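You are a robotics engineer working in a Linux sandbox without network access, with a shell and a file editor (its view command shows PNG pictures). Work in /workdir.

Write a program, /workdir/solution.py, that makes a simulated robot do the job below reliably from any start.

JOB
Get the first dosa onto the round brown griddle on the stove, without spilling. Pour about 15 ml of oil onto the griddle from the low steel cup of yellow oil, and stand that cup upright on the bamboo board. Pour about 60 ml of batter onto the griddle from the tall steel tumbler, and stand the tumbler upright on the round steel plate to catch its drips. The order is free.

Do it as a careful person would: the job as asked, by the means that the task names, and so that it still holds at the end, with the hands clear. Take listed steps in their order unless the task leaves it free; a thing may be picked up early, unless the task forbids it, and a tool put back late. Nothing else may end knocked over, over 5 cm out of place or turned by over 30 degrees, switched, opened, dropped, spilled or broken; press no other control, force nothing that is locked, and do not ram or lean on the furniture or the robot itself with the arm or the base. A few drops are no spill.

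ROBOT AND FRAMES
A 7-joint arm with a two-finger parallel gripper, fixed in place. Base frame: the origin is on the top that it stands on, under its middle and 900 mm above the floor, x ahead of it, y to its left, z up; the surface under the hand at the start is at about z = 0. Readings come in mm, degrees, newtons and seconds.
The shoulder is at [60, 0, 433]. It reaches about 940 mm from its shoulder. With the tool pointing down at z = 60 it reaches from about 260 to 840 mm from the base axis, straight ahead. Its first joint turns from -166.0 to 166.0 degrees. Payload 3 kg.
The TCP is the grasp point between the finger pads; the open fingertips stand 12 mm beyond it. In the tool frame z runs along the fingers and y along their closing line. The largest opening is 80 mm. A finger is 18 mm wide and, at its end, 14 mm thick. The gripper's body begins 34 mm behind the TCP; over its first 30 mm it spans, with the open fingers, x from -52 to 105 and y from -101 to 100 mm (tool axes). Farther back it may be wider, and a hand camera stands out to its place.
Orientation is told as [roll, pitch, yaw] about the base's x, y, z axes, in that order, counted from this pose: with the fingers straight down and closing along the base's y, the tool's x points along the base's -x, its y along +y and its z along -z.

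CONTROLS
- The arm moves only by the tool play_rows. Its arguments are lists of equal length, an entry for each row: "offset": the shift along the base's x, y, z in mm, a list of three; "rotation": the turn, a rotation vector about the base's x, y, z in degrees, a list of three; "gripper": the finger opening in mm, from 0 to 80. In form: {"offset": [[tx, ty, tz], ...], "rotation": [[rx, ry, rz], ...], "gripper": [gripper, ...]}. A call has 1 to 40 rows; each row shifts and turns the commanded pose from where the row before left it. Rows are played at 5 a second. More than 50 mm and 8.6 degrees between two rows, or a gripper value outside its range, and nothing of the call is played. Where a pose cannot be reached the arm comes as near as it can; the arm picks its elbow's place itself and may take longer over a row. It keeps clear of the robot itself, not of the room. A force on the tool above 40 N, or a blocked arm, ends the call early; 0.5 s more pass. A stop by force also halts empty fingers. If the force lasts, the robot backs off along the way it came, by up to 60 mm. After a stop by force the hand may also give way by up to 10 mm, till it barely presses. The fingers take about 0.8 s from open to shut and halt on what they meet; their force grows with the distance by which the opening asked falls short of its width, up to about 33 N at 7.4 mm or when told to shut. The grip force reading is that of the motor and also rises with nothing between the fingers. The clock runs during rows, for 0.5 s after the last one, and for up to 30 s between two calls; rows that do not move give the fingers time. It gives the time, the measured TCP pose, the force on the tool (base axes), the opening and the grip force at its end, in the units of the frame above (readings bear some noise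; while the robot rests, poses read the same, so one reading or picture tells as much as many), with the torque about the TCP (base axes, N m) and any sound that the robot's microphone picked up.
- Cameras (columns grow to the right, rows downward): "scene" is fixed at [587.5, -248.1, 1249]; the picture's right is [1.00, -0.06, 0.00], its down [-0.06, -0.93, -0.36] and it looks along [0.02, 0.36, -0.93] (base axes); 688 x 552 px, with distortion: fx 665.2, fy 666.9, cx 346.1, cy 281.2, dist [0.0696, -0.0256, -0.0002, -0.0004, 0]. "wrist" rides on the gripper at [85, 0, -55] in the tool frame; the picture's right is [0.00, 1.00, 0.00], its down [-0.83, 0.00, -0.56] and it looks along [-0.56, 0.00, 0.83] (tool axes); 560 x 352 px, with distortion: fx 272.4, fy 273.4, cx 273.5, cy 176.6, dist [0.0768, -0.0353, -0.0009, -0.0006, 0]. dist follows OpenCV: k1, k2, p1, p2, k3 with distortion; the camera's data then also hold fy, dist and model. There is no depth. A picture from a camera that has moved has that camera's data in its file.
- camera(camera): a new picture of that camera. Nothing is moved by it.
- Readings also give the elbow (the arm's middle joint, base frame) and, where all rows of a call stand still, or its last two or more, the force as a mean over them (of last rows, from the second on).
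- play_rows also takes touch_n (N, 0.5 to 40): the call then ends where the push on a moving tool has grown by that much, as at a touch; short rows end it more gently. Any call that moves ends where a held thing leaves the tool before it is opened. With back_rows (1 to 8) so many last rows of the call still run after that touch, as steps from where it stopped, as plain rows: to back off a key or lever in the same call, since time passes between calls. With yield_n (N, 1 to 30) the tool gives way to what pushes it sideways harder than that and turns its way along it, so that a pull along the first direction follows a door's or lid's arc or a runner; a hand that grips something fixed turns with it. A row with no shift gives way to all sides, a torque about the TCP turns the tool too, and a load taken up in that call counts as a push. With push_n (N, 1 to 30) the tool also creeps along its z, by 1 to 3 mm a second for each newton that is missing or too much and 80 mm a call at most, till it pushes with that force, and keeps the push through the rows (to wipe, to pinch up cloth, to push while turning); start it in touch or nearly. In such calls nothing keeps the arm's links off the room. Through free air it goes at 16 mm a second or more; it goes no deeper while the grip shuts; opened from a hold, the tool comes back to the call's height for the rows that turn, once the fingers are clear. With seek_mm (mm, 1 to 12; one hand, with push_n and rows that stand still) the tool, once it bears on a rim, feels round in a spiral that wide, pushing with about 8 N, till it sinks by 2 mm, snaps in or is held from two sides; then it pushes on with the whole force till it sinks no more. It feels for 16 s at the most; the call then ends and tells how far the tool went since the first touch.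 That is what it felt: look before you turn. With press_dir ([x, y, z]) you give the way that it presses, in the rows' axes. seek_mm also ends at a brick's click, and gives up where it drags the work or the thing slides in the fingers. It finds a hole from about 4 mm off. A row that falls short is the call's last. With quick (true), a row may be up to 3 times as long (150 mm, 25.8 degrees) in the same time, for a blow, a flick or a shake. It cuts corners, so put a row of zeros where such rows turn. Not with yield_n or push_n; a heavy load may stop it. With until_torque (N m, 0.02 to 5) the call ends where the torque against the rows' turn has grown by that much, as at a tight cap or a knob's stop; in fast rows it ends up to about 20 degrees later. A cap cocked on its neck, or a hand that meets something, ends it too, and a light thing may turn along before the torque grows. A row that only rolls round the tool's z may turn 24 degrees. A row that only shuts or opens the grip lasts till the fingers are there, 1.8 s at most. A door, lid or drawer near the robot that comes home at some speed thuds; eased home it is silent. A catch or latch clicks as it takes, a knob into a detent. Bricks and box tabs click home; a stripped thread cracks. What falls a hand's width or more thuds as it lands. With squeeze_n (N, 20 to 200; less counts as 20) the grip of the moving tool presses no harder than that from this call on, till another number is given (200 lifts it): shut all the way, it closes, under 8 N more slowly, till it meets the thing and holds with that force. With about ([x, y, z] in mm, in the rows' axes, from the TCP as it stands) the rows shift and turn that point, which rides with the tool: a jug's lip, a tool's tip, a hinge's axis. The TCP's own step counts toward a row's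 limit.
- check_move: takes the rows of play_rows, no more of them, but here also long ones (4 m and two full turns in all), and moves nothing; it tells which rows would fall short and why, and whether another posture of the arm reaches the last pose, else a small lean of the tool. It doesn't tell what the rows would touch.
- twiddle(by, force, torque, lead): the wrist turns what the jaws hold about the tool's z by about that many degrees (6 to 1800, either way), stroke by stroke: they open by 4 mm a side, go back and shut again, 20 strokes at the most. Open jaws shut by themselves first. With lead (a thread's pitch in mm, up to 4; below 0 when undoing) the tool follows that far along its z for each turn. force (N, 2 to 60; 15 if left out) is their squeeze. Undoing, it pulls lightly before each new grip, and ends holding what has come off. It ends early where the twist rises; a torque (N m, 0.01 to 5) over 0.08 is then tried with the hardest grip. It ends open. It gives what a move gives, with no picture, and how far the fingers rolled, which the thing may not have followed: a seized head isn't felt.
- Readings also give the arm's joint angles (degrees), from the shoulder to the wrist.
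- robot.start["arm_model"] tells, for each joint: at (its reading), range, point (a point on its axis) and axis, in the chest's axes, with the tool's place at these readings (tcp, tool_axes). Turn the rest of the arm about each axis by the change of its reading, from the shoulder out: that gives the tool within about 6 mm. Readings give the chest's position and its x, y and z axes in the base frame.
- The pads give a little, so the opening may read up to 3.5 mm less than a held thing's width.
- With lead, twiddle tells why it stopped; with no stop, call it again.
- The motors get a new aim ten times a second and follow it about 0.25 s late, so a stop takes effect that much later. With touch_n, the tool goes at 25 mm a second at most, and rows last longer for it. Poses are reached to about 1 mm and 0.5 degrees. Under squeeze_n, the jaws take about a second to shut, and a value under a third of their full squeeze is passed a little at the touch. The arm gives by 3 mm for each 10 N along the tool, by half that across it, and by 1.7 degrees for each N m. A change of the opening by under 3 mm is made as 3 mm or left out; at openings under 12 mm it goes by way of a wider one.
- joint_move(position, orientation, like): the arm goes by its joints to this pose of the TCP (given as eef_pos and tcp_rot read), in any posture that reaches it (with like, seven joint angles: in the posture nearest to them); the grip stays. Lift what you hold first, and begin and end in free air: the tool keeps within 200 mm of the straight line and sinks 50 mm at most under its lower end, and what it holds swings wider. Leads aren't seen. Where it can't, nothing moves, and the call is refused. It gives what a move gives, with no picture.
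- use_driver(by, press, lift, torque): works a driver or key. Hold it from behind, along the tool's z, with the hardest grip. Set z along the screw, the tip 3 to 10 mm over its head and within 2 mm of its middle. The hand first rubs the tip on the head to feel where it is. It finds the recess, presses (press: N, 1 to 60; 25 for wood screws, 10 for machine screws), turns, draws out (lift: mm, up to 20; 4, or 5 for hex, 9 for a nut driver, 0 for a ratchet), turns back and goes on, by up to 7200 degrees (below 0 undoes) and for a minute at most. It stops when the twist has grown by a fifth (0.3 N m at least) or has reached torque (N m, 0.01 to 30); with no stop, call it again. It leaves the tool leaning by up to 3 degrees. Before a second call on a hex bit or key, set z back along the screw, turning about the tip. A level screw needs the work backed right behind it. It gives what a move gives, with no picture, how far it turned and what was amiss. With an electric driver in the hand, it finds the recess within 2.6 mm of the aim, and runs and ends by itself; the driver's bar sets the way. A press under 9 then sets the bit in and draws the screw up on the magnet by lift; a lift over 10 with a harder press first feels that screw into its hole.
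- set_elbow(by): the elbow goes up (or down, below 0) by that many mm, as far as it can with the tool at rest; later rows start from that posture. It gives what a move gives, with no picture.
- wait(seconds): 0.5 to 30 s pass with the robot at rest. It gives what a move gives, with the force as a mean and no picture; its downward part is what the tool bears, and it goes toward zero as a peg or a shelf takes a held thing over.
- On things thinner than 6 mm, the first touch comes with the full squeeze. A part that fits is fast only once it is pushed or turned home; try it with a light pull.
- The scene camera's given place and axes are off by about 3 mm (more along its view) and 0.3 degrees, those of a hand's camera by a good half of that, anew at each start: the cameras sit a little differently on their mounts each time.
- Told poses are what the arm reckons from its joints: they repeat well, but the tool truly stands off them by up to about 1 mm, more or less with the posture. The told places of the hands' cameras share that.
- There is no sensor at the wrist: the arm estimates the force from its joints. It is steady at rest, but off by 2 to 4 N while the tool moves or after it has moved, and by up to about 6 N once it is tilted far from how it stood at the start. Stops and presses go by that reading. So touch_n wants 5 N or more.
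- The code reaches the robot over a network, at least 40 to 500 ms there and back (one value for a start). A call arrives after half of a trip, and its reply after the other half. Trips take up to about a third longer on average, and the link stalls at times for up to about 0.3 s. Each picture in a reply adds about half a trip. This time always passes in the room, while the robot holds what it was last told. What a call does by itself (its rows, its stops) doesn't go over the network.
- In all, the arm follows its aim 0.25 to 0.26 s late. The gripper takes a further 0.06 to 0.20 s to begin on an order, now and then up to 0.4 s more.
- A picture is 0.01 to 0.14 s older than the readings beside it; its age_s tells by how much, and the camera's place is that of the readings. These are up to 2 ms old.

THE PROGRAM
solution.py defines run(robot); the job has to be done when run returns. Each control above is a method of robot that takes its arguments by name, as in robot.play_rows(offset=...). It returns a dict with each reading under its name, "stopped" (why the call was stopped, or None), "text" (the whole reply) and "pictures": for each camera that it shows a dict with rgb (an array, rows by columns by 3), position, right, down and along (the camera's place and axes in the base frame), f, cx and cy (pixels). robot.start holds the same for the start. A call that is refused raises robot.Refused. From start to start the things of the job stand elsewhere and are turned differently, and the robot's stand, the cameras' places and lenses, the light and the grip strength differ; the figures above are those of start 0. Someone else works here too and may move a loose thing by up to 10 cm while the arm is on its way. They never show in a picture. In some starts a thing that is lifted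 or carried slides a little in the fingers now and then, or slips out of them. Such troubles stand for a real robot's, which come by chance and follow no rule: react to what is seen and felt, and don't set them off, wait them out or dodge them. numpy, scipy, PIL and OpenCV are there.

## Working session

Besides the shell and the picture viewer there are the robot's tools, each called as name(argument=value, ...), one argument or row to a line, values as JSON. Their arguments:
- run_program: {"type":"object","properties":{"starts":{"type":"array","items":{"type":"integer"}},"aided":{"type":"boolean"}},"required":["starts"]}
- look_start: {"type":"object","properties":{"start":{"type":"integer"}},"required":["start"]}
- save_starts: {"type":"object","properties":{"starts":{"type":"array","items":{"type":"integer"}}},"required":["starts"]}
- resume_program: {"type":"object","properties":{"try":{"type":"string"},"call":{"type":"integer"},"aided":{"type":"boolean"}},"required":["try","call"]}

Start 0 reads:
t: 0.0
eef_pos: [322.8, 316.7, 421.5]
tcp_rot: [0.0, 0.0, 0.1]
force: [0.0, 0.0, 0.0]
torque: [0.0, 0.0, 0.0]
finger_gap: 80.2
gripper_force: 0.1
joint angles: [49.0, -23.0, 1.2, 144.1, 0.6, 58.9, 49.8]
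elbow: [27.1, -34.8, 755.9]
chest position: [-0.2, 0.1, 433.0]
chest axes: [[1.0, 0.0, 0.0], [0.0, 1.0, 0.0], [0.0, 0.0, 1.0]]
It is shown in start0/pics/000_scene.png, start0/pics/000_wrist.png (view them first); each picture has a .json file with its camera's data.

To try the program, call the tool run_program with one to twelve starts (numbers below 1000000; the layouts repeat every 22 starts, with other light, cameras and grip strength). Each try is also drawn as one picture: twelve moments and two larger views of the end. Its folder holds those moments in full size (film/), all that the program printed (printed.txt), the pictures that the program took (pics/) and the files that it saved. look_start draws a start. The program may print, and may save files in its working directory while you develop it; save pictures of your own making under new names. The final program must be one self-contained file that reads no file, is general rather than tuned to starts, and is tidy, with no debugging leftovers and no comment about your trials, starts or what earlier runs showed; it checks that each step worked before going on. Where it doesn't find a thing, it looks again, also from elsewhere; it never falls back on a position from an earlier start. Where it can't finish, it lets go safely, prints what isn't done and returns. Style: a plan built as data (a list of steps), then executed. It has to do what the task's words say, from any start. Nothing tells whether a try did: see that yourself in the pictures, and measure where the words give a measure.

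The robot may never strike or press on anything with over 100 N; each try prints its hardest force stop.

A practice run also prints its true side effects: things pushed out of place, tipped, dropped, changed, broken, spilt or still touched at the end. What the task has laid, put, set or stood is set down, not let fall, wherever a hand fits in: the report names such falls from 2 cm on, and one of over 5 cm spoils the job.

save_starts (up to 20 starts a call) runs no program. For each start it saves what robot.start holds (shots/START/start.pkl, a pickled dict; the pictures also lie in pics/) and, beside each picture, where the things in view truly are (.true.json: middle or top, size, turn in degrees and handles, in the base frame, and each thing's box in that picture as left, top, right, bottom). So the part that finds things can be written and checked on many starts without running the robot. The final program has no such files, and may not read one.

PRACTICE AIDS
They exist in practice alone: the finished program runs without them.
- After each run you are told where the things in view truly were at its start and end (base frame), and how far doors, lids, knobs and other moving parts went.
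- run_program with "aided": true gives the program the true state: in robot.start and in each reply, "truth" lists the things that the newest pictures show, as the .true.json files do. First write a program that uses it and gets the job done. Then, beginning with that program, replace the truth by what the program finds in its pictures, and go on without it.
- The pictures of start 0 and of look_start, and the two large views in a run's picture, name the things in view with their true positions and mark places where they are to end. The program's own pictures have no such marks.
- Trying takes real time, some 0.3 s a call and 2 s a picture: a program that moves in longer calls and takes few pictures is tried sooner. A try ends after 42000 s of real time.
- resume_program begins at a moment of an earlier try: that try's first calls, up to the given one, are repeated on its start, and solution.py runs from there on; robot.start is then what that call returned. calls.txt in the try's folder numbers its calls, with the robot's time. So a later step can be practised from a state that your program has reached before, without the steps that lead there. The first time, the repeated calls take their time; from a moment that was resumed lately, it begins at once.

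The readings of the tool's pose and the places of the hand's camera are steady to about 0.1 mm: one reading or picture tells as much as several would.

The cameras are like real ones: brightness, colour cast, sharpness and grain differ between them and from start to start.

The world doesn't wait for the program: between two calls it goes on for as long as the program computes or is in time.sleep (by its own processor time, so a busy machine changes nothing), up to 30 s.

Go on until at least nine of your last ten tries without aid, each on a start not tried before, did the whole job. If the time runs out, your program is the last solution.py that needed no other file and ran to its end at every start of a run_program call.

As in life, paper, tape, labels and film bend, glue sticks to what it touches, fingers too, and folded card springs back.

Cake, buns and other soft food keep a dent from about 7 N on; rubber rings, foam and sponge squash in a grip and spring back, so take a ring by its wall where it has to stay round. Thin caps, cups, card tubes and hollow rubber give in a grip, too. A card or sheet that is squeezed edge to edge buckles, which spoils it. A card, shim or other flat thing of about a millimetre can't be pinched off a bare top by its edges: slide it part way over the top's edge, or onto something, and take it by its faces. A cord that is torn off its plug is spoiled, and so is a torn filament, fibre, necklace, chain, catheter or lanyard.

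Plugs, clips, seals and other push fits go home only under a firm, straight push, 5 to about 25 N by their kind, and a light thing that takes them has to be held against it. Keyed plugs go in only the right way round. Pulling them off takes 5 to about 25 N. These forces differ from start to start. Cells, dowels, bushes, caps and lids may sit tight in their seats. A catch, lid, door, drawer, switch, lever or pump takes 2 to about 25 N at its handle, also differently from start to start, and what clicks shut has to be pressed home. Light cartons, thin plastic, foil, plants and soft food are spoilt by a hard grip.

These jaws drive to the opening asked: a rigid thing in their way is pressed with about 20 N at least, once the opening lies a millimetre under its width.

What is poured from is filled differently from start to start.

```bash
cd /workdir; ls -laR . | head -50; cat start0/pics/*.json; nproc; free -g; python3 -c "import sys,cv2,scipy,numpy;print(sys.version,cv2.__version__,scipy.__version__,numpy.__version__)"
```

```text
.:
total 16
drwxr-xr-x  4 agent agent 4096 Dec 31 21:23 .
drwxr-xr-x 22 root  root  4096 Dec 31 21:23 ..
drwxr-xr-x  2 agent agent 4096 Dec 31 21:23 pics
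drwxr-xr-x  3 agent agent 4096 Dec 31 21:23 start0

./pics:
total 8
drwxr-xr-x 2 agent agent 4096 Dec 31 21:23 .
drwxr-xr-x 4 agent agent 4096 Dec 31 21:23 ..

./start0:
total 12
drwxr-xr-x 3 agent agent 4096 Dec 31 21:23 .
drwxr-xr-x 4 agent agent 4096 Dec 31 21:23 ..
drwxr-xr-x 2 agent agent 4096 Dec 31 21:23 pics

./start0/pics:
total 1036
drwxr-xr-x 2 agent agent   4096 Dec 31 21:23 .
drwxr-xr-x 3 agent agent   4096 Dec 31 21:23 ..
-rw-r--r-- 1 agent agent    277 Jan  1  1970 000_scene.json
-rw-r--r-- 1 agent agent 688584 Jan  1  1970 000_scene.png
-rw-r--r-- 1 agent agent    271 Jan  1  1970 000_wrist.json
-rw-r--r-- 1 agent agent 349568 Jan  1  1970 000_wrist.png
{"position": [587.5, -248.1, 1249.0], "right": [0.9979, -0.0648, 0.0], "down": [-0.0604, -0.9308, -0.3606], "along": [0.0234, 0.3599, -0.9327], "f": 665.2, "cx": 346.1, "cy": 281.2, "fy": 666.9, "dist": [0.0696, -0.0256, -0.0002, -0.0004, 0], "model": "radial", "age_s": 0.027}{"position": [238.1, 316.7, 476.0], "right": [-0.0022, 1.0, -0.0008], "down": [0.8271, 0.0022, 0.562], "along": [0.562, 0.0006, -0.8271], "f": 272.4, "cx": 273.5, "cy": 176.6, "fy": 273.4, "dist": [0.0768, -0.0353, -0.0009, -0.0006, 0], "model": "radial", "age_s": 0.019}2
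               total        used        free      shared  buff/cache   available
Mem:               3           0           3           0           0           3
Swap:              0           0           0
3.13.15 (main, Aug  5 2026, 12:25:43) [GCC 15.3.0] 4.12.0 1.16.1 2.3.5
```

View /workdir/start0/pics/000_scene.png

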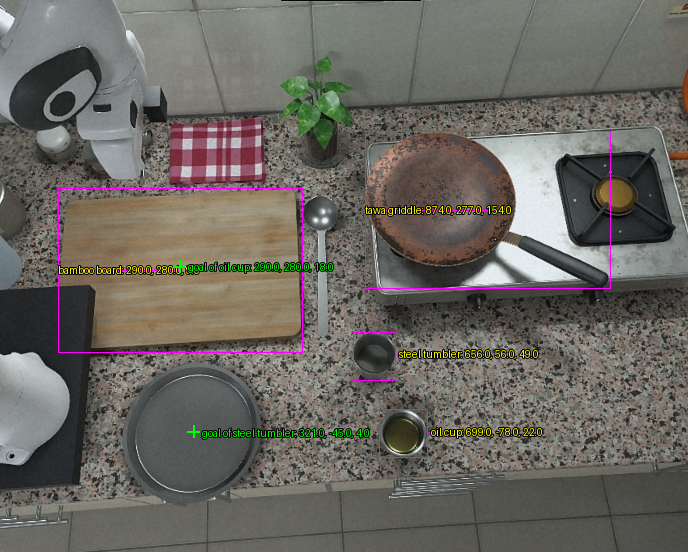

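View /workdir/start0/pics/000_wrist.png

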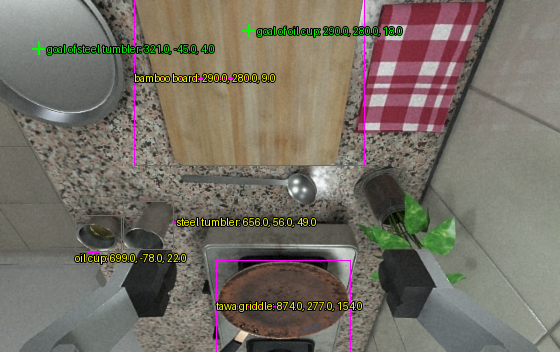

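save_starts(
  starts=[0,1,2,3,4,5,6,7,8,9,10,11,12,13,14,15,16,17,18,19],
)

```text
shots/0: start.pkl, pics/000_scene.true.json, pics/000_wrist.true.json
shots/1: start.pkl, pics/000_scene.true.json, pics/000_wrist.true.json
shots/2: start.pkl, pics/000_scene.true.json, pics/000_wrist.true.json
shots/3: start.pkl, pics/000_scene.true.json, pics/000_wrist.true.json
shots/4: start.pkl, pics/000_scene.true.json, pics/000_wrist.true.json
shots/5: start.pkl, pics/000_scene.true.json, pics/000_wrist.true.json
shots/6: start.pkl, pics/000_scene.true.json, pics/000_wrist.true.json
shots/7: start.pkl, pics/000_scene.true.json, pics/000_wrist.true.json
shots/8: start.pkl, pics/000_scene.true.json, pics/000_wrist.true.json
shots/9: start.pkl, pics/000_scene.true.json, pics/000_wrist.true.json
shots/10: start.pkl, pics/000_scene.true.json, pics/000_wrist.true.json
shots/11: start.pkl, pics/000_scene.true.json, pics/000_wrist.true.json
shots/12: start.pkl, pics/000_scene.true.json, pics/000_wrist.true.json
shots/13: start.pkl, pics/000_scene.true.json, pics/000_wrist.true.json
shots/14: start.pkl, pics/000_scene.true.json, pics/000_wrist.true.json
shots/15: start.pkl, pics/000_scene.true.json, pics/000_wrist.true.json
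shots/16: start.pkl, pics/000_scene.true.json, pics/000_wrist.true.json
shots/17: start.pkl, pics/000_scene.true.json, pics/000_wrist.true.json
shots/18: start.pkl, pics/000_scene.true.json, pics/000_wrist.true.json
shots/19: start.pkl, pics/000_scene.true.json, pics/000_wrist.true.json
```

```bash
cd /workdir; ls -R shots/0; cat shots/0/pics/*.true.json; python3 -c "
import pickle
s=pickle.load(open('shots/0/start.pkl','rb'))
for k,v in s.items():
    if k=='pictures':
        for c,p in v.items(): print(c,{a:(b if a!='rgb' else b.shape) for a,b in p.items()})
    else: print(k,repr(v))
"
```

```text
shots/0:
pics
start.pkl

shots/0/pics:
000_scene.json
000_scene.png
000_scene.true.json
000_wrist.json
000_wrist.png
000_wrist.true.json
{"time_s": 0.0, "things": [{"name": "oil cup", "centre": [699.0, -78.0, 22.0], "size": [84.0, 82.0, 45.0], "yaw": -16.0, "tilt": 0, "foot_top_z": [0.0, 45.0], "box": [379, 409, 427, 457]}, {"name": "tawa griddle", "centre": [874.0, 277.0, 154.0], "size": [469.0, 281.0, 57.0], "yaw": -38.0, "tilt": 0, "foot_top_z": [126.0, 183.0], "handles": [[997.0, 181.0, 163.0]], "box": [365, 131, 610, 288]}, {"name": "bamboo board", "top": [290.0, 280.0, 18.0], "size": [430.0, 280.0], "yaw": 0.0}, {"name": "steel tumbler", "centre": [656.0, 56.0, 49.0], "size": [76.0, 74.0, 98.0], "yaw": 112.0, "tilt": 0, "foot_top_z": [0.0, 98.0], "box": [353, 332, 395, 380]}, {"name": "steel plate", "top": [321.0, -45.0, 4.0], "size": [159.0, 159.0], "yaw": -103.0}, {"name": "bamboo board", "centre": [290.0, 280.0, 9.0], "size": [470.0, 320.0, 18.0], "yaw": 0.0, "tilt": 0, "foot_top_z": [0.0, 18.0], "box": [58, 188, 302, 352]}]}{"time_s": 0.0, "things": [{"name": "oil cup", "centre": [699.0, -78.0, 22.0], "size": [84.0, 82.0, 45.0], "yaw": -16.0, "tilt": 0, "foot_top_z":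 [0.0, 45.0], "box": [75, 215, 121, 251]}, {"name": "tawa griddle", "centre": [874.0, 277.0, 154.0], "size": [469.0, 281.0, 57.0], "yaw": -38.0, "tilt": 0, "foot_top_z": [126.0, 183.0], "handles": [[997.0, 181.0, 163.0]], "box": [216, 260, 350, 355]}, {"name": "bamboo board", "top": [290.0, 280.0, 18.0], "size": [430.0, 280.0], "yaw": 0.0}, {"name": "steel tumbler", "centre": [656.0, 56.0, 49.0], "size": [76.0, 74.0, 98.0], "yaw": 112.0, "tilt": 0, "foot_top_z": [0.0, 98.0], "box": [123, 201, 173, 249]}, {"name": "steel plate", "top": [321.0, -45.0, 4.0], "size": [159.0, 159.0], "yaw": -103.0}, {"name": "bamboo board", "centre": [290.0, 280.0, 9.0], "size": [470.0, 320.0, 18.0], "yaw": 0.0, "tilt": 0, "foot_top_z": [0.0, 18.0], "box": [134, -4, 364, 165]}]}stopped None
text 't: 0.0\neef_pos: [322.8, 316.7, 421.5]\ntcp_rot: [0.0, 0.0, 0.1]\nforce: [0.0, 0.0, 0.0]\ntorque: [0.0, 0.0, 0.0]\nfinger_gap: 80.2\ngripper_force: 0.1\njoint angles: [49.0, -23.0, 1.2, 144.1, 0.6, 58.9, 49.8]\nelbow: [27.1, -34.8, 755.9]\nchest position: [-0.2, 0.1, 433.0]\nchest axes: [[1.0, 0.0, 0.0], [0.0, 1.0, 0.0], [0.0, 0.0, 1.0]]'
t 0.0
eef_pos [322.8, 316.7, 421.5]
tcp_rot [0.0, 0.0, 0.1]
force [0.0, 0.0, 0.0]
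torque [0.0, 0.0, 0.0]
finger_gap 80.2
gripper_force 0.1
joint angles [49.0, -23.0, 1.2, 144.1, 0.6, 58.9, 49.8]
elbow [27.1, -34.8, 755.9]
chest position [-0.2, 0.1, 433.0]
chest axes [[1.0, 0.0, 0.0], [0.0, 1.0, 0.0], [0.0, 0.0, 1.0]]
scene {'position': array([ 587.5, -248.1, 1249. ]), 'right': array([ 0.9979, -0.0648,  0.    ]), 'down': array([-0.0604, -0.9308, -0.3606]), 'along': array([ 0.0234,  0.3599, -0.9327]), 'f': 665.2, 'cx': 346.1, 'cy': 281.2, 'fy': 666.9, 'dist': array([ 0.0696, -0.0256, -0.0002, -0.0004,  0.    ]), 'model': 'radial', 'age_s': 0.027, 'rgb': (552, 688, 3)}
wrist {'position': array([238.1, 316.7, 476. ]), 'right': array([-2.2e-03,  1.0e+00, -8.0e-04]), 'down': array([0.8271, 0.0022, 0.562 ]), 'along': array([ 5.620e-01,  6.000e-04, -8.271e-01]), 'f': 272.4, 'cx': 273.5, 'cy': 176.6, 'fy': 273.4, 'dist': array([ 0.0768, -0.0353, -0.0009, -0.0006,  0.    ]), 'model': 'radial', 'age_s': 0.019, 'rgb': (352, 560, 3)}
arm_model {'at': [49.04, -23.02, 1.24, 144.12, 0.55, 58.95, 49.84], 'range': [[-164.0, 164.0], [-99.0, 99.0], [-164.0, 164.0], [6.0, 174.0], [-164.0, 164.0], [-33.0, 179.0], [-209.0, 119.0]], 'point': [[60.0, 0.0, 0.0], [60.0, 0.0, 0.0], [-21.0, -93.3, 290.9], [27.4, -34.8, 323.1], [266.1, 249.7, 195.4], [266.1, 249.7, 195.4], [322.7, 317.0, 88.3]], 'axis': [[0.0, 0.0, 1.0], [-0.7551, 0.6556, 0.0], [-0.2564, -0.2953, 0.9204], [-0.768, 0.6403, -0.0085], [0.5516, 0.6548, -0.5166], [-0.7649, 0.6442, -0.0003], [-0.0004, -0.0009, -1.0]], 'slides': [False, False, False, False, False, False, False], 'tcp': [322.7, 316.9, -11.7], 'tool_axes': [[-1.0, -0.0009, 0.0004], [-0.0009, 1.0, -0.0009], [-0.0004, -0.0009, -1.0]]}
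```

save_starts(
  starts=[20,21,22,23,24,25,26,27,28,29,30,31,32,33,34,35,36,37,38,39],
)

```text
shots/20: start.pkl, pics/000_scene.true.json, pics/000_wrist.true.json
shots/21: start.pkl, pics/000_scene.true.json, pics/000_wrist.true.json
shots/22: start.pkl, pics/000_scene.true.json, pics/000_wrist.true.json
shots/23: start.pkl, pics/000_scene.true.json, pics/000_wrist.true.json
shots/24: start.pkl, pics/000_scene.true.json, pics/000_wrist.true.json
shots/25: start.pkl, pics/000_scene.true.json, pics/000_wrist.true.json
shots/26: start.pkl, pics/000_scene.true.json, pics/000_wrist.true.json
shots/27: start.pkl, pics/000_scene.true.json, pics/000_wrist.true.json
shots/28: start.pkl, pics/000_scene.true.json, pics/000_wrist.true.json
shots/29: start.pkl, pics/000_scene.true.json, pics/000_wrist.true.json
shots/30: start.pkl, pics/000_scene.true.json, pics/000_wrist.true.json
shots/31: start.pkl, pics/000_scene.true.json, pics/000_wrist.true.json
shots/32: start.pkl, pics/000_scene.true.json, pics/000_wrist.true.json
shots/33: start.pkl, pics/000_scene.true.json, pics/000_wrist.true.json
shots/34: start.pkl, pics/000_scene.true.json, pics/000_wrist.true.json
shots/35: start.pkl, pics/000_scene.true.json, pics/000_wrist.true.json
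shots/36: start.pkl, pics/000_scene.true.json, pics/000_wrist.true.json
shots/37: start.pkl, pics/000_scene.true.json, pics/000_wrist.true.json
shots/38: start.pkl, pics/000_scene.true.json, pics/000_wrist.true.json
shots/39: start.pkl, pics/000_scene.true.json, pics/000_wrist.true.json
```

```bash
cd /workdir; mkdir -p dev viz; cat > dev/common.py <<'E'
import pickle, json, numpy as np, cv2
def load(i):
    s=pickle.load(open(f'/workdir/shots/{i}/start.pkl','rb'))
    t=json.load(open(f'/workdir/shots/{i}/pics/000_scene.true.json'))['things']
    T={}
    for x in t:
        if 'centre' in x: T[x['name']]=x
        else: T[x['name']+' top']=x
    return s,T
def sheet(ims,cols,path):
    h=max(i.shape[0] for i in ims); w=max(i.shape[1] for i in ims)
    rows=(len(ims)+cols-1)//cols
    S=np.zeros((rows*h,cols*w,3),np.uint8)
    for k,im in enumerate(ims):
        S[k//cols*h:k//cols*h+im.shape[0],k%cols*w:k%cols*w+im.shape[1]]=im
    cv2.imwrite(path,S[:,:,::-1])
E
cd dev; python3 -c "
from common import *
for i in range(40):
    s,T=load(i)
    print(i,s['eef_pos'],s['tcp_rot'],s['chest position'],s['scene']['position'],s['scene']['f'])
    print('    ',' | '.join(f\"{k[:9]} {[int(a) for a in v.get('centre',v.get('top'))]} {[int(a) for a in v['size']]} {int(v['yaw'])}\" for k,v in T.items() if k!='bamboo board top'))
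for b in range(0,24,6):
    sheet([load(i)[0]['scene']['rgb'] for i in range(b,b+6)],3,f'../viz/s{b}.png')
"
```

```text
Traceback (most recent call last):
  File "<string>", line 5, in <module>
    print(i,s['eef_pos'],s['tcp_rot'],s['chest position'],s['scene']['position'],s['scene']['f'])
                                                          ~^^^^^^^^^
KeyError: 'scene'
```

```bash
cd /workdir/dev; python3 -c "
from common import *
for i in range(40):
    s,T=load(i)
    P=s['pictures']
    print(i,s['eef_pos'],s['tcp_rot'],s['chest position'],P['scene']['position'],P['scene']['f'])
    print('    ',' | '.join(f\"{k[:9]} {[int(a) for a in v.get('centre',v.get('top'))]} {[int(a) for a in v['size']]} {int(v['yaw'])}\" for k,v in T.items() if k!='bamboo board top'))
for b in range(0,24,6):
    sheet([load(i)[0]['pictures']['scene']['rgb'] for i in range(b,b+6)],3,f'../viz/s{b}.png')
"
```

```text
0 [322.8, 316.7, 421.5] [0.0, 0.0, 0.1] [-0.2, 0.1, 433.0] [ 587.5 -248.1 1249. ] 665.2
     oil cup [699, -78, 22] [84, 82, 45] -16 | tawa grid [874, 277, 154] [469, 281, 57] -38 | steel tum [656, 56, 49] [76, 74, 98] 112 | steel pla [321, -45, 4] [159, 159] -103 | bamboo bo [290, 280, 9] [470, 320, 18] 0
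1 [480.0, 71.6, 410.3] [0.1, 0.0, -0.3] [0.0, 0.1, 433.1] [ 932.2  169.4 1286.6] 589.7
     oil cup [852, -69, 22] [84, 82, 45] -39 | tawa grid [874, 277, 154] [469, 281, 57] -38 | steel tum [584, -33, 49] [76, 74, 98] -47 | steel pla [380, -10, 4] [159, 159] 0 | steel pla [380, -10, 11] [248, 242, 22] 0
2 [376.5, 137.8, 394.2] [0.0, 0.0, 0.0] [0.0, 0.1, 432.9] [ 528.8  114.5 1335.6] 441.6
     oil cup [817, 25, 22] [84, 82, 45] -160 | tawa grid [874, 277, 154] [469, 281, 57] -38 | steel tum [743, -94, 49] [76, 74, 98] 87 | steel pla [335, -39, 4] [159, 159] -102 | bamboo bo [290, 280, 9] [470, 320, 18] 0 | steel pla [335, -39, 11] [248, 242, 22] -102
3 [459.6, 135.8, 459.5] [0.0, 0.0, -0.1] [-0.0, -0.1, 432.9] [ 855.   339.7 1307.5] 391.4
     oil cup [824, -108, 22] [84, 82, 45] 32 | tawa grid [874, 277, 154] [469, 281, 57] -38 | steel tum [773, 15, 49] [76, 74, 98] -39 | steel pla [380, -10, 4] [159, 159] 0
4 [414.0, -20.5, 453.0] [0.0, 0.2, 0.3] [-0.0, 0.0, 433.1] [ 206.4  331.3 1251.8] 544.1
     oil cup [800, 27, 22] [84, 82, 45] 171 | tawa grid [874, 277, 154] [469, 281, 57] -38 | steel tum [577, 47, 49] [76, 74, 98] 5 | steel pla [380, -10, 4] [159, 159] 0 | steel pla [380, -10, 11] [248, 242, 22] 0
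5 [357.7, 279.8, 400.0] [-0.1, 0.0, 0.1] [0.0, -0.2, 433.1] [ 910.5  226.2 1302.2] 405.8
     oil cup [601, 54, 22] [84, 82, 45] -5 | tawa grid [874, 277, 154] [469, 281, 57] -38 | steel tum [696, -112, 49] [76, 74, 98] -172 | steel pla [380, -10, 4] [159, 159] 0 | bamboo bo [290, 280, 9] [470, 320, 18] 0 | steel lad [571, 268, 16] [253, 72, 159] 88
6 [283.5, 248.1, 414.9] [0.0, 0.0, 0.0] [-0.1, -0.1, 433.0] [ 781.4  -97.3 1266.3] 501.2
     oil cup [863, 33, 22] [84, 82, 45] 0 | tawa grid [874, 277, 154] [469, 281, 57] -38 | steel tum [615, -12, 49] [76, 74, 98] 144 | steel pla [380, -10, 4] [159, 159] 0 | bamboo bo [290, 280, 9] [470, 320, 18] 0
7 [470.1, 239.7, 445.8] [0.0, 0.0, 0.0] [-0.2, 0.1, 432.9] [ 471.3  242.  1322.8] 570.6
     oil cup [880, 12, 22] [84, 82, 45] -143 | tawa grid [874, 277, 154] [469, 281, 57] -38 | steel tum [714, -3, 49] [76, 74, 98] -117 | steel pla [380, -10, 4] [159, 159] 0 | steel lad [571, 268, 16] [253, 72, 159] 88
8 [416.4, 248.7, 381.6] [0.0, 0.0, 0.0] [-0.1, -0.0, 433.1] [ 970.4   96.3 1256.8] 592.0
     oil cup [890, -13, 22] [84, 82, 45] -59 | tawa grid [874, 277, 154] [469, 281, 57] -38 | steel tum [744, 56, 49] [76, 74, 98] -115 | steel pla [380, -10, 4] [159, 159] 0 | bamboo bo [290, 280, 9] [470, 320, 18] 0 | steel lad [571, 268, 16] [253, 72, 159] 88
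9 [397.3, -95.5, 456.7] [0.0, 0.0, 0.0] [0.1, -0.1, 433.0] [ 896.   113.2 1284.7] 573.8
     oil cup [776, -26, 22] [84, 82, 45] 170 | tawa grid [874, 277, 154] [469, 281, 57] -38 | steel tum [642, -19, 49] [76, 74, 98] 146 | steel pla [380, -10, 4] [159, 159] 0
10 [479.6, 72.7, 400.8] [0.0, 0.0, -0.1] [0.1, 0.3, 433.0] [ 545.5   70.1 1330.9] 514.1
     oil cup [802, 67, 22] [84, 82, 45] 148 | tawa grid [874, 277, 154] [469, 281, 57] -38 | steel tum [583, 18, 49] [76, 74, 98] -106 | steel pla [386, -47, 11] [248, 242, 22] 90
11 [498.7, 93.1, 378.1] [0.0, 0.0, 0.0] [0.1, -0.2, 433.1] [ 819.2 -170.6 1266.4] 515.0
     oil cup [820, 5, 22] [84, 82, 45] -6 | tawa grid [874, 277, 154] [469, 281, 57] -38 | steel tum [642, -117, 49] [76, 74, 98] -74 | steel pla [380, -10, 4] [159, 159] 0 | steel pla [380, -10, 11] [248, 242, 22] 0 | steel lad [571, 268, 16] [253, 72, 159] 88
12 [293.7, 378.2, 379.6] [0.0, 0.0, 0.0] [-0.1, -0.0, 433.1] [ 903.7  374.2 1275.8] 397.3Traceback (most recent call last):
  File "<string>", line 7, in <module>
    print('    ',' | '.join(f"{k[:9]} {[int(a) for a in v.get('centre',v.get('top'))]} {[int(a) for a in v['size']]} {int(v['yaw'])}" for k,v in T.items() if k!='bamboo board top'))
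                 ~~~~~~~~~~^^^^^^^^^^^^^^^^^^^^^^^^^^^^^^^^^^^^^^^^^^^^^^^^^^^^^^^^^^^^^^^^^^^^^^^^^^^^^^^^^^^^^^^^^^^^^^^^^^^^^^^^^^^^^^^^^^^^^^^^^^^^^^^^^^^^^^^^^^^^^^^^^^^^^^^^^
  File "<string>", line 7, in <genexpr>
    print('    ',' | '.join(f"{k[:9]} {[int(a) for a in v.get('centre',v.get('top'))]} {[int(a) for a in v['size']]} {int(v['yaw'])}" for k,v in T.items() if k!='bamboo board top'))
                                                                                                         ~^^^^^^^^
KeyError: 'size'
```

```bash
cd /workdir/dev; python3 -c "
from common import *
for i in range(12,40):
    s,T=load(i)
    P=s['pictures']
    print(i,s['eef_pos'],P['scene']['position'],P['scene']['f'], P['wrist']['f'], P['scene']['rgb'].shape)
    print('    ',' | '.join(f\"{k[:9]} {[int(a) for a in v.get('centre',v.get('top',[]))]} {[int(a) for a in v.get('size',[])]}\" for k,v in T.items() if k!='bamboo board top'))
for b in range(0,24,6):
    sheet([load(i)[0]['pictures']['scene']['rgb'] for i in range(b,b+6)],3,f'../viz/s{b}.png')
"; cat ../shots/12/pics/000_scene.true.json
```

```text
12 [293.7, 378.2, 379.6] [ 903.7  374.2 1275.8] 397.3 272.4 (552, 688, 3)
     oil cup [818, 75, 22] [84, 82, 45] | tawa grid [874, 277, 154] [469, 281, 57] | steel tum [673, 98, 49] [76, 74, 98] | steel pla [380, -10, 4] [159, 159] | bamboo bo [290, 280, 9] [470, 320, 18] | salt tin  [130, 535, 56] [76, 74, 37] | honey jar [0, 557, 618] [70, 70, 96] | red check [359, 545, 3] [] | teaspoon [205, 540, 7] [140, 29, 14] | salt tin [130, 535, 25] [68, 68, 50] | lid [0, 557, 663] [60, 59, 14]
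13 [472.3, 110.9, 451.0] [ 887.2  154.  1309.2] 566.9 272.4 (552, 688, 3)
     oil cup [842, 51, 22] [84, 82, 45] | tawa grid [874, 277, 154] [469, 281, 57] | steel tum [674, -114, 49] [76, 74, 98] | steel pla [372, -61, 4] [159, 159]
14 [232.2, 327.6, 413.3] [ 736.5  241.1 1335.4] 436.6 272.4 (552, 688, 3)
     oil cup [786, 33, 22] [84, 82, 45] | tawa grid [874, 277, 154] [469, 281, 57] | steel tum [718, -100, 49] [76, 74, 98] | steel pla [380, -10, 4] [159, 159] | bamboo bo [290, 280, 9] [470, 320, 18] | salt tin  [130, 535, 56] [76, 74, 37]
15 [478.9, -117.1, 404.6] [ 677.   506.3 1293.6] 613.0 272.4 (552, 688, 3)
     oil cup [798, 2, 22] [84, 82, 45] | tawa grid [874, 277, 154] [469, 281, 57] | steel tum [640, 19, 49] [76, 74, 98] | steel pla [400, -34, 4] [159, 159] | steel pla [400, -34, 11] [248, 242, 22]
16 [524.7, -28.1, 395.4] [ 811.2  320.  1314.3] 398.0 272.4 (552, 688, 3)
     oil cup [801, 2, 22] [84, 82, 45] | tawa grid [874, 277, 154] [469, 281, 57] | steel tum [605, 47, 49] [76, 74, 98] | steel pla [313, -48, 4] [159, 159] | steel pla [313, -48, 11] [248, 242, 22]
17 [445.5, -220.0, 436.8] [ 563.6 -682.3 1271.7] 475.6 272.4 (552, 688, 3)
     oil cup [647, -561, 22] [84, 82, 45] | tawa grid [814, -422, 154] [469, 281, 57] | steel tum [342, -371, 49] [76, 74, 98] | steel pla [161, -224, 4] [159, 159]
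18 [463.0, -223.3, 404.6] [ 919.8  298.2 1308.8] 390.3 272.4 (552, 688, 3)
     oil cup [883, -3, 22] [84, 82, 45] | tawa grid [874, 277, 154] [469, 281, 57] | steel tum [630, -7, 49] [76, 74, 98] | steel pla [380, -10, 4] [159, 159]
19 [435.0, 128.5, 471.1] [ 927.7  264.9 1278.5] 442.9 272.4 (552, 688, 3)
     oil cup [780, 50, 22] [84, 82, 45] | tawa grid [874, 277, 154] [469, 281, 57] | steel tum [604, 8, 49] [76, 74, 98] | steel pla [380, -10, 4] [159, 159]
20 [430.1, 224.6, 436.0] [ 778.   503.6 1283.2] 428.4 272.4 (552, 688, 3)
     oil cup [839, -67, 22] [84, 82, 45] | tawa grid [874, 277, 154] [469, 281, 57] | steel tum [628, -17, 49] [76, 74, 98] | steel pla [385, -59, 4] [159, 159]
21 [295.4, 307.7, 380.3] [ 290.8   25.2 1295.9] 464.2 272.4 (552, 688, 3)
     oil cup [814, 97, 22] [84, 82, 45] | tawa grid [874, 277, 154] [469, 281, 57] | steel tum [610, -88, 49] [76, 74, 98] | steel pla [279, -41, 4] [159, 159] | bamboo bo [290, 280, 9] [470, 320, 18] | salt tin  [130, 535, 56] [76, 74, 37] | red check [359, 545, 3] []
22 [509.4, -130.4, 392.4] [1012.8  234.7 1261. ] 411.8 272.4 (552, 688, 3)
     oil cup [699, -78, 22] [84, 82, 45] | tawa grid [874, 277, 154] [469, 281, 57] | steel tum [656, 56, 49] [76, 74, 98] | steel pla [321, -45, 4] [159, 159] | steel pla [321, -45, 11] [248, 242, 22]
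23 [547.6, -44.9, 474.2] [ 793.1  408.8 1301.8] 436.7 272.4 (552, 688, 3)
     oil cup [852, -69, 22] [84, 82, 45] | tawa grid [874, 277, 154] [469, 281, 57] | steel tum [584, -33, 49] [76, 74, 98] | steel pla [380, -10, 4] [159, 159]
24 [329.5, 372.3, 479.7] [ 725.2  -21.6 1311.2] 494.4 272.4 (552, 688, 3)
     oil cup [817, 25, 22] [84, 82, 45] | tawa grid [874, 277, 154] [469, 281, 57] | steel tum [743, -94, 49] [76, 74, 98] | steel pla [335, -39, 4] [159, 159]
25 [484.1, 208.2, 423.8] [ 850.8  345.3 1307.6] 397.2 272.4 (552, 688, 3)
     oil cup [824, -108, 22] [84, 82, 45] | tawa grid [874, 277, 154] [469, 281, 57] | steel tum [773, 15, 49] [76, 74, 98] | steel pla [380, -10, 4] [159, 159] | steel lad [571, 268, 16] [253, 72, 159]
26 [280.9, 339.7, 375.4] [ 742.3  -23.2 1293.1] 507.1 272.4 (552, 688, 3)
     oil cup [800, 27, 22] [84, 82, 45] | tawa grid [874, 277, 154] [469, 281, 57] | steel tum [577, 47, 49] [76, 74, 98] | steel pla [380, -10, 4] [159, 159] | bamboo bo [290, 280, 9] [470, 320, 18] | salt tin  [130, 535, 56] [76, 74, 37] | red check [359, 545, 3] [] | salt tin [130, 535, 25] [68, 68, 50] | teaspoon [205, 540, 7] [140, 29, 14]
27 [411.9, 163.2, 478.7] [ 841.2  527.4 1265.4] 410.2 272.4 (552, 688, 3)
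     oil cup [601, 54, 22] [84, 82, 45] | tawa grid [874, 277, 154] [469, 281, 57] | steel tum [696, -112, 49] [76, 74, 98] | steel pla [380, -10, 4] [159, 159]
28 [480.8, 64.2, 457.7] [ 610.9  470.3 1301.5] 554.3 272.4 (552, 688, 3)
     oil cup [863, 33, 22] [84, 82, 45] | tawa grid [874, 277, 154] [469, 281, 57] | steel tum [615, -12, 49] [76, 74, 98] | steel pla [380, -10, 4] [159, 159]
29 [254.1, 334.8, 382.6] [ 746.1   59.8 1308.1] 504.3 272.4 (552, 688, 3)
     oil cup [880, 12, 22] [84, 82, 45] | tawa grid [874, 277, 154] [469, 281, 57] | steel tum [714, -3, 49] [76, 74, 98] | steel pla [380, -10, 4] [159, 159] | bamboo bo [290, 280, 9] [470, 320, 18] | salt tin  [130, 535, 56] [76, 74, 37] | salt tin [130, 535, 25] [68, 68, 50] | teaspoon [205, 540, 7] [140, 29, 14] | red check [359, 545, 3] []
30 [370.2, -203.3, 455.5] [ 727.7    3.6 1341.1] 515.0 272.4 (552, 688, 3)
     oil cup [890, -13, 22] [84, 82, 45] | tawa grid [874, 277, 154] [469, 281, 57] | steel tum [744, 56, 49] [76, 74, 98] | steel pla [380, -10, 4] [159, 159]
31 [423.2, 294.1, 398.7] [ 600.5  -78.7 1287.8] 570.0 272.4 (552, 688, 3)
     oil cup [776, -26, 22] [84, 82, 45] | tawa grid [874, 277, 154] [469, 281, 57] | steel tum [642, -19, 49] [76, 74, 98] | steel pla [380, -10, 4] [159, 159] | bamboo bo [290, 280, 9] [470, 320, 18] | steel lad [571, 268, 16] [253, 72, 159]
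32 [457.4, 248.3, 473.4] [ 416.9  262.9 1323.4] 543.1 272.4 (552, 688, 3)
     oil cup [802, 67, 22] [84, 82, 45] | tawa grid [874, 277, 154] [469, 281, 57] | steel tum [583, 18, 49] [76, 74, 98] | steel pla [386, -47, 4] [159, 159]
33 [482.7, 30.7, 418.6] [ 840.2  -51.6 1295.7] 519.1 272.4 (552, 688, 3)
     oil cup [820, 5, 22] [84, 82, 45] | tawa grid [874, 277, 154] [469, 281, 57] | steel tum [642, -117, 49] [76, 74, 98] | steel pla [380, -10, 4] [159, 159] | steel pla [380, -10, 11] [248, 242, 22]
34 [424.4, -117.4, 413.2] [ 443.1  298.7 1323.4] 602.6 272.4 (552, 688, 3)
     oil cup [818, 75, 22] [84, 82, 45] | tawa grid [874, 277, 154] [469, 281, 57] | steel tum [673, 98, 49] [76, 74, 98] | steel pla [380, -10, 4] [159, 159] | steel pla [380, -10, 11] [248, 242, 22]
35 [407.4, -107.7, 417.4] [ 983.6   93.6 1274.7] 590.3 272.4 (552, 688, 3)
     oil cup [842, 51, 22] [84, 82, 45] | tawa grid [874, 277, 154] [469, 281, 57] | steel tum [674, -114, 49] [76, 74, 98] | steel pla [372, -61, 4] [159, 159] | steel pla [372, -61, 11] [248, 242, 22]
36 [396.0, -223.5, 446.8] [ 845.6   12.9 1328.7] 536.1 272.4 (552, 688, 3)
     oil cup [786, 33, 22] [84, 82, 45] | tawa grid [874, 277, 154] [469, 281, 57] | steel tum [718, -100, 49] [76, 74, 98] | steel pla [380, -10, 4] [159, 159]
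37 [483.6, 33.3, 414.5] [ 627.7 -184.4 1267.2] 569.4 272.4 (552, 688, 3)
     oil cup [798, 2, 22] [84, 82, 45] | tawa grid [874, 277, 154] [469, 281, 57] | steel tum [640, 19, 49] [76, 74, 98] | steel pla [400, -34, 4] [159, 159] | steel pla [400, -34, 11] [248, 242, 22]
38 [485.8, -91.4, 448.2] [ 681.7  386.7 1322.6] 418.5 272.4 (552, 688, 3)
     oil cup [801, 2, 22] [84, 82, 45] | tawa grid [874, 277, 154] [469, 281, 57] | steel tum [605, 47, 49] [76, 74, 98] | steel pla [313, -48, 4] [159, 159]
39 [489.9, -31.6, 455.5] [ 379.2 -461.  1319.9] 487.2 272.4 (552, 688, 3)
     oil cup [647, -561, 22] [84, 82, 45] | tawa grid [814, -422, 154] [469, 281, 57] | steel tum [342, -371, 49] [76, 74, 98] | steel pla [161, -224, 4] [159, 159]
{"time_s": 0.0, "things": [{"name": "oil cup", "centre": [818.0, 75.0, 22.0], "size": [84.0, 82.0, 45.0], "yaw": -29.0, "tilt": 0, "foot_top_z": [0.0, 45.0], "box": [271, 286, 297, 312]}, {"name": "tawa griddle", "centre": [874.0, 277.0, 154.0], "size": [469.0, 281.0, 57.0], "yaw": -38.0, "tilt": 0, "foot_top_z": [126.0, 183.0], "handles": [[997.0, 181.0, 163.0]], "box": [240, 290, 405, 391]}, {"name": "bamboo board", "top": [290.0, 280.0, 18.0], "size": [430.0, 280.0], "yaw": 0.0}, {"name": "steel tumbler", "centre": [673.0, 98.0, 49.0], "size": [76.0, 74.0, 98.0], "yaw": -92.0, "tilt": 0, "foot_top_z": [0.0, 98.0], "box": [303, 250, 328, 278]}, {"name": "steel plate", "top": [380.0, -10.0, 4.0], "size": [159.0, 159.0], "yaw": 0.0}, {"name": "bamboo board", "centre": [290.0, 280.0, 9.0], "size": [470.0, 320.0, 18.0], "yaw": 0.0, "tilt": 0, "foot_top_z": [0.0, 18.0], "box": [351, 145, 502, 289]}, {"name": "salt tin lid", "centre": [130.0, 535.0, 56.0], "size": [76.0, 74.0, 37.0], "yaw": 0.0, "tilt": 0, "foot_top_z": [37.0, 74.0], "handles":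 [[130.0, 535.0, 68.0]], "box": [509, 197, 533, 220]}, {"name": "honey jar", "centre": [0.0, 557.0, 618.0], "size": [70.0, 70.0, 96.0], "yaw": 0.0, "tilt": 0, "foot_top_z": [570.0, 666.0], "box": [659, 12, 706, 70]}, {"name": "red check tea towel", "centre": [359.0, 545.0, 3.0], "corners": [[458.0, 618.0, 1.0], [260.0, 621.0, 1.0], [261.0, 472.0, 1.0], [461.0, 469.0, 1.0]], "top_z": 14.0, "own_corners": [[461.0, 469.0, 1.0], [462.0, 475.0, 3.0], [454.0, 473.0, 4.0], [452.0, 471.0, 7.0]], "lies_open": 0.26, "box": [447, 233, 519, 305]}, {"name": "teaspoon", "centre": [205.0, 540.0, 7.0], "size": [140.0, 29.0, 14.0], "yaw": 85.0, "tilt": 0, "foot_top_z": [0.0, 14.0], "handles": [[203.0, 521.0, 7.0]], "box": [488, 219, 525, 244]}, {"name": "salt tin", "centre": [130.0, 535.0, 25.0], "size": [68.0, 68.0, 50.0], "yaw": 0.0, "tilt": 0, "foot_top_z": [0.0, 50.0], "box": [505, 206, 525, 223]}, {"name": "lid", "centre": [0.0, 557.0, 663.0], "size": [60.0, 59.0, 14.0], "yaw": 0.0, "tilt": 0, "foot_top_z": [656.0, 670.0], "box": [698, 4, 706, 29]}]}
```

View /workdir/viz/s0.png

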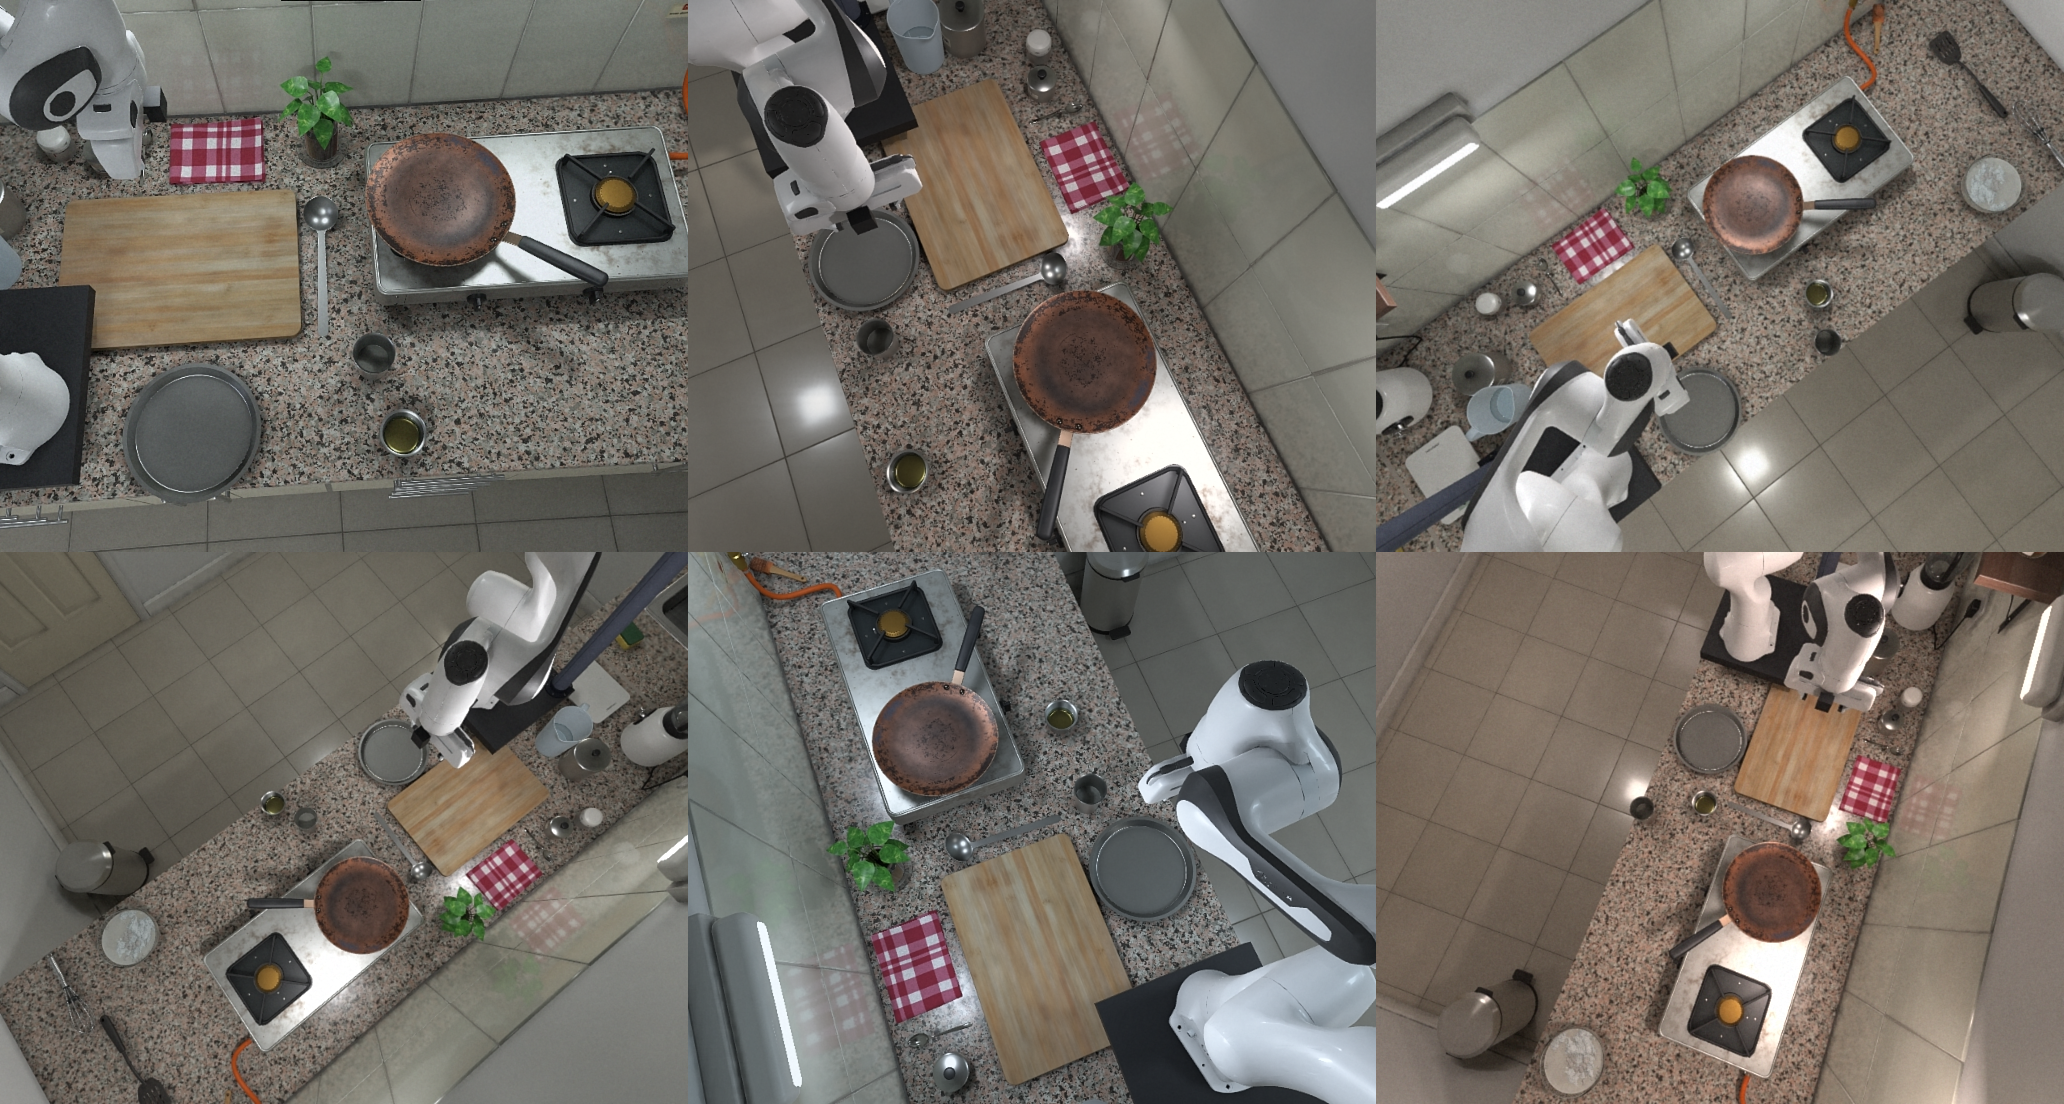

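View /workdir/viz/s12.png

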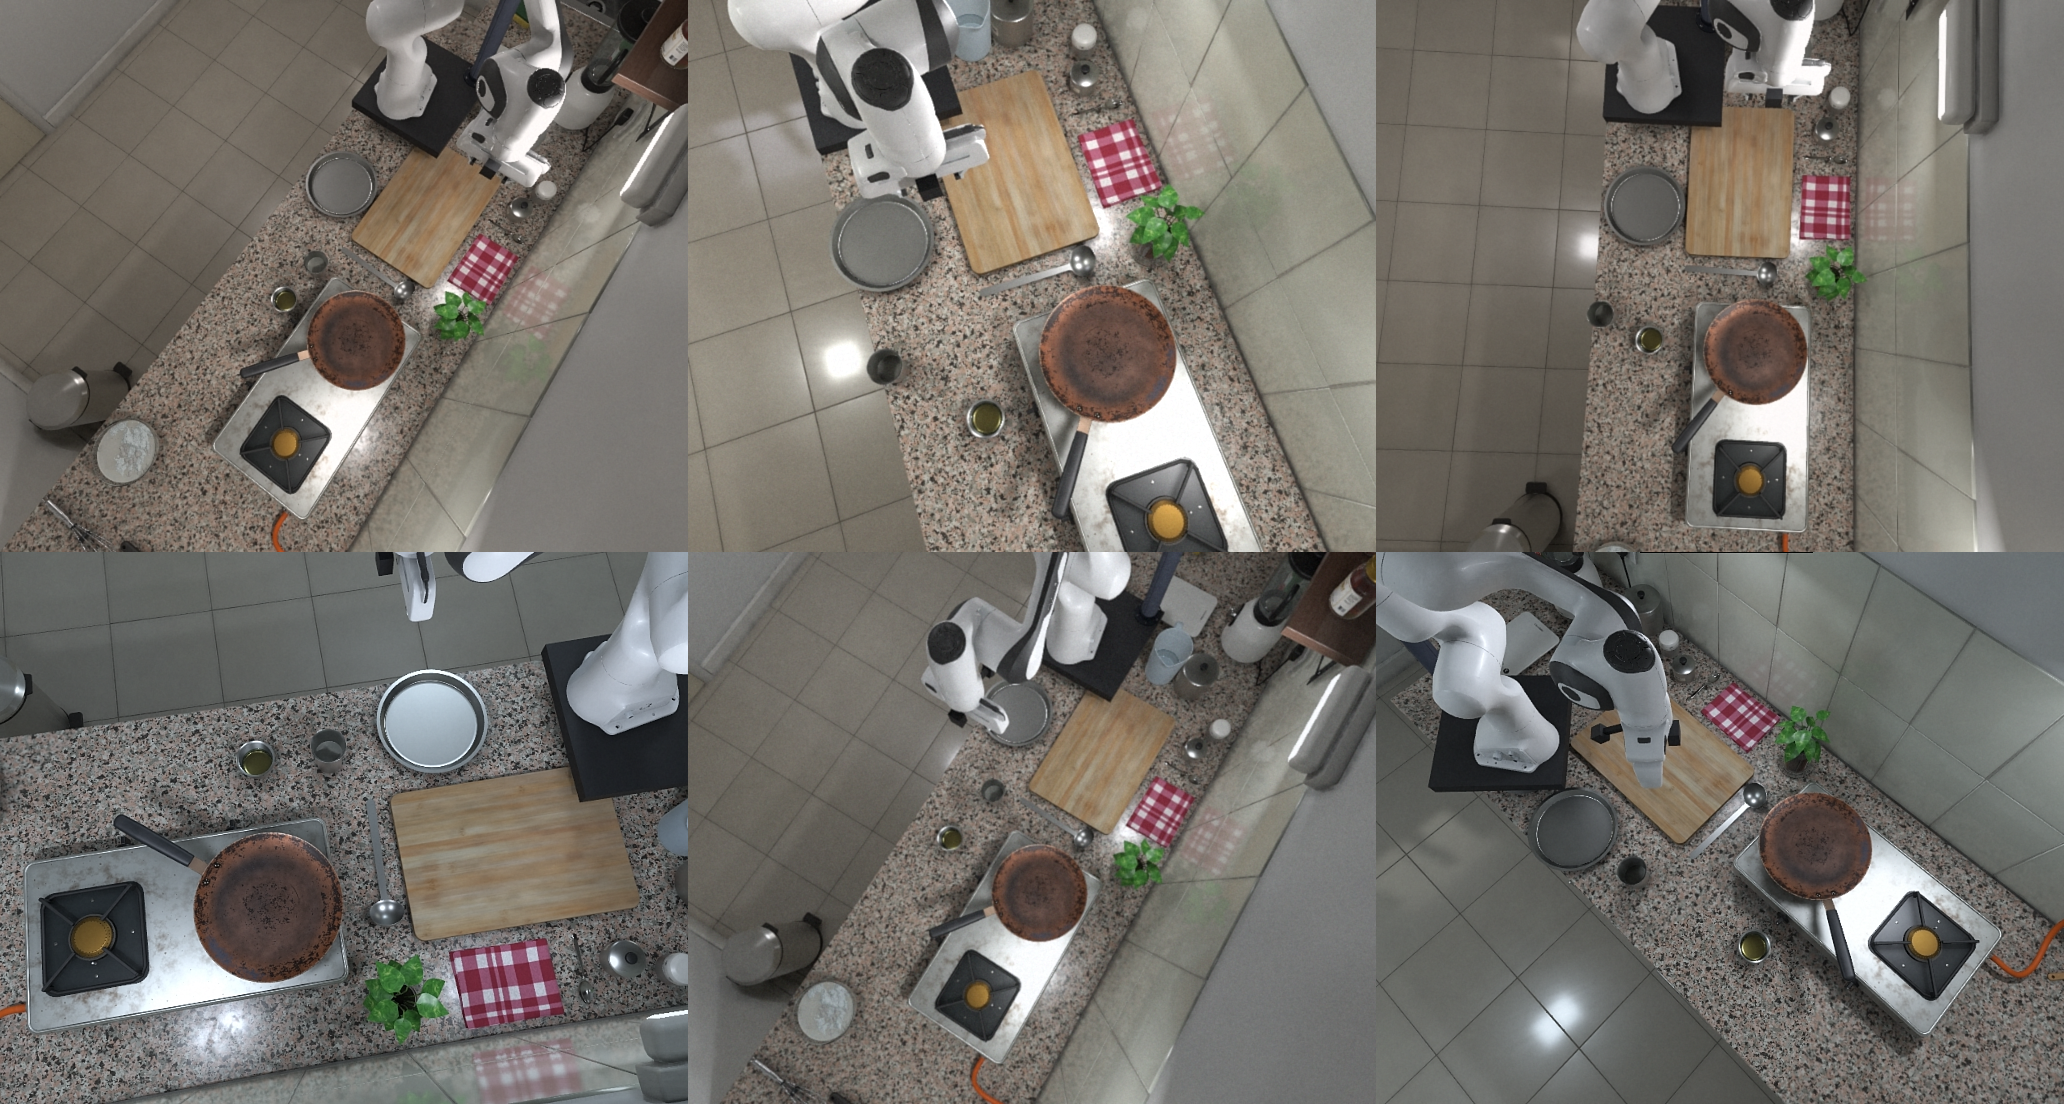

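```bash
cd /workdir/dev; python3 -c "
from common import *
ims=[]
for i in range(0,16):
    s,T=load(i)
    im=s['pictures']['scene']['rgb']
    for n in ['oil cup','steel tumbler']:
        b=T[n]['box']; cx=(b[0]+b[2])/2; cy=(b[1]+b[3])/2
        c=cv2.getRectSubPix(im,(64,64),(cx,cy))
        ims.append(cv2.resize(c,None,fx=3.5,fy=3.5,interpolation=cv2.INTER_CUBIC))
sheet(ims,8,'../viz/cups.png')
sheet([load(i)[0]['pictures']['wrist']['rgb'] for i in [1,3,4,9,11,15,16,17,23]],3,f'../viz/w0.png')
"
```

```text
(no output)
```

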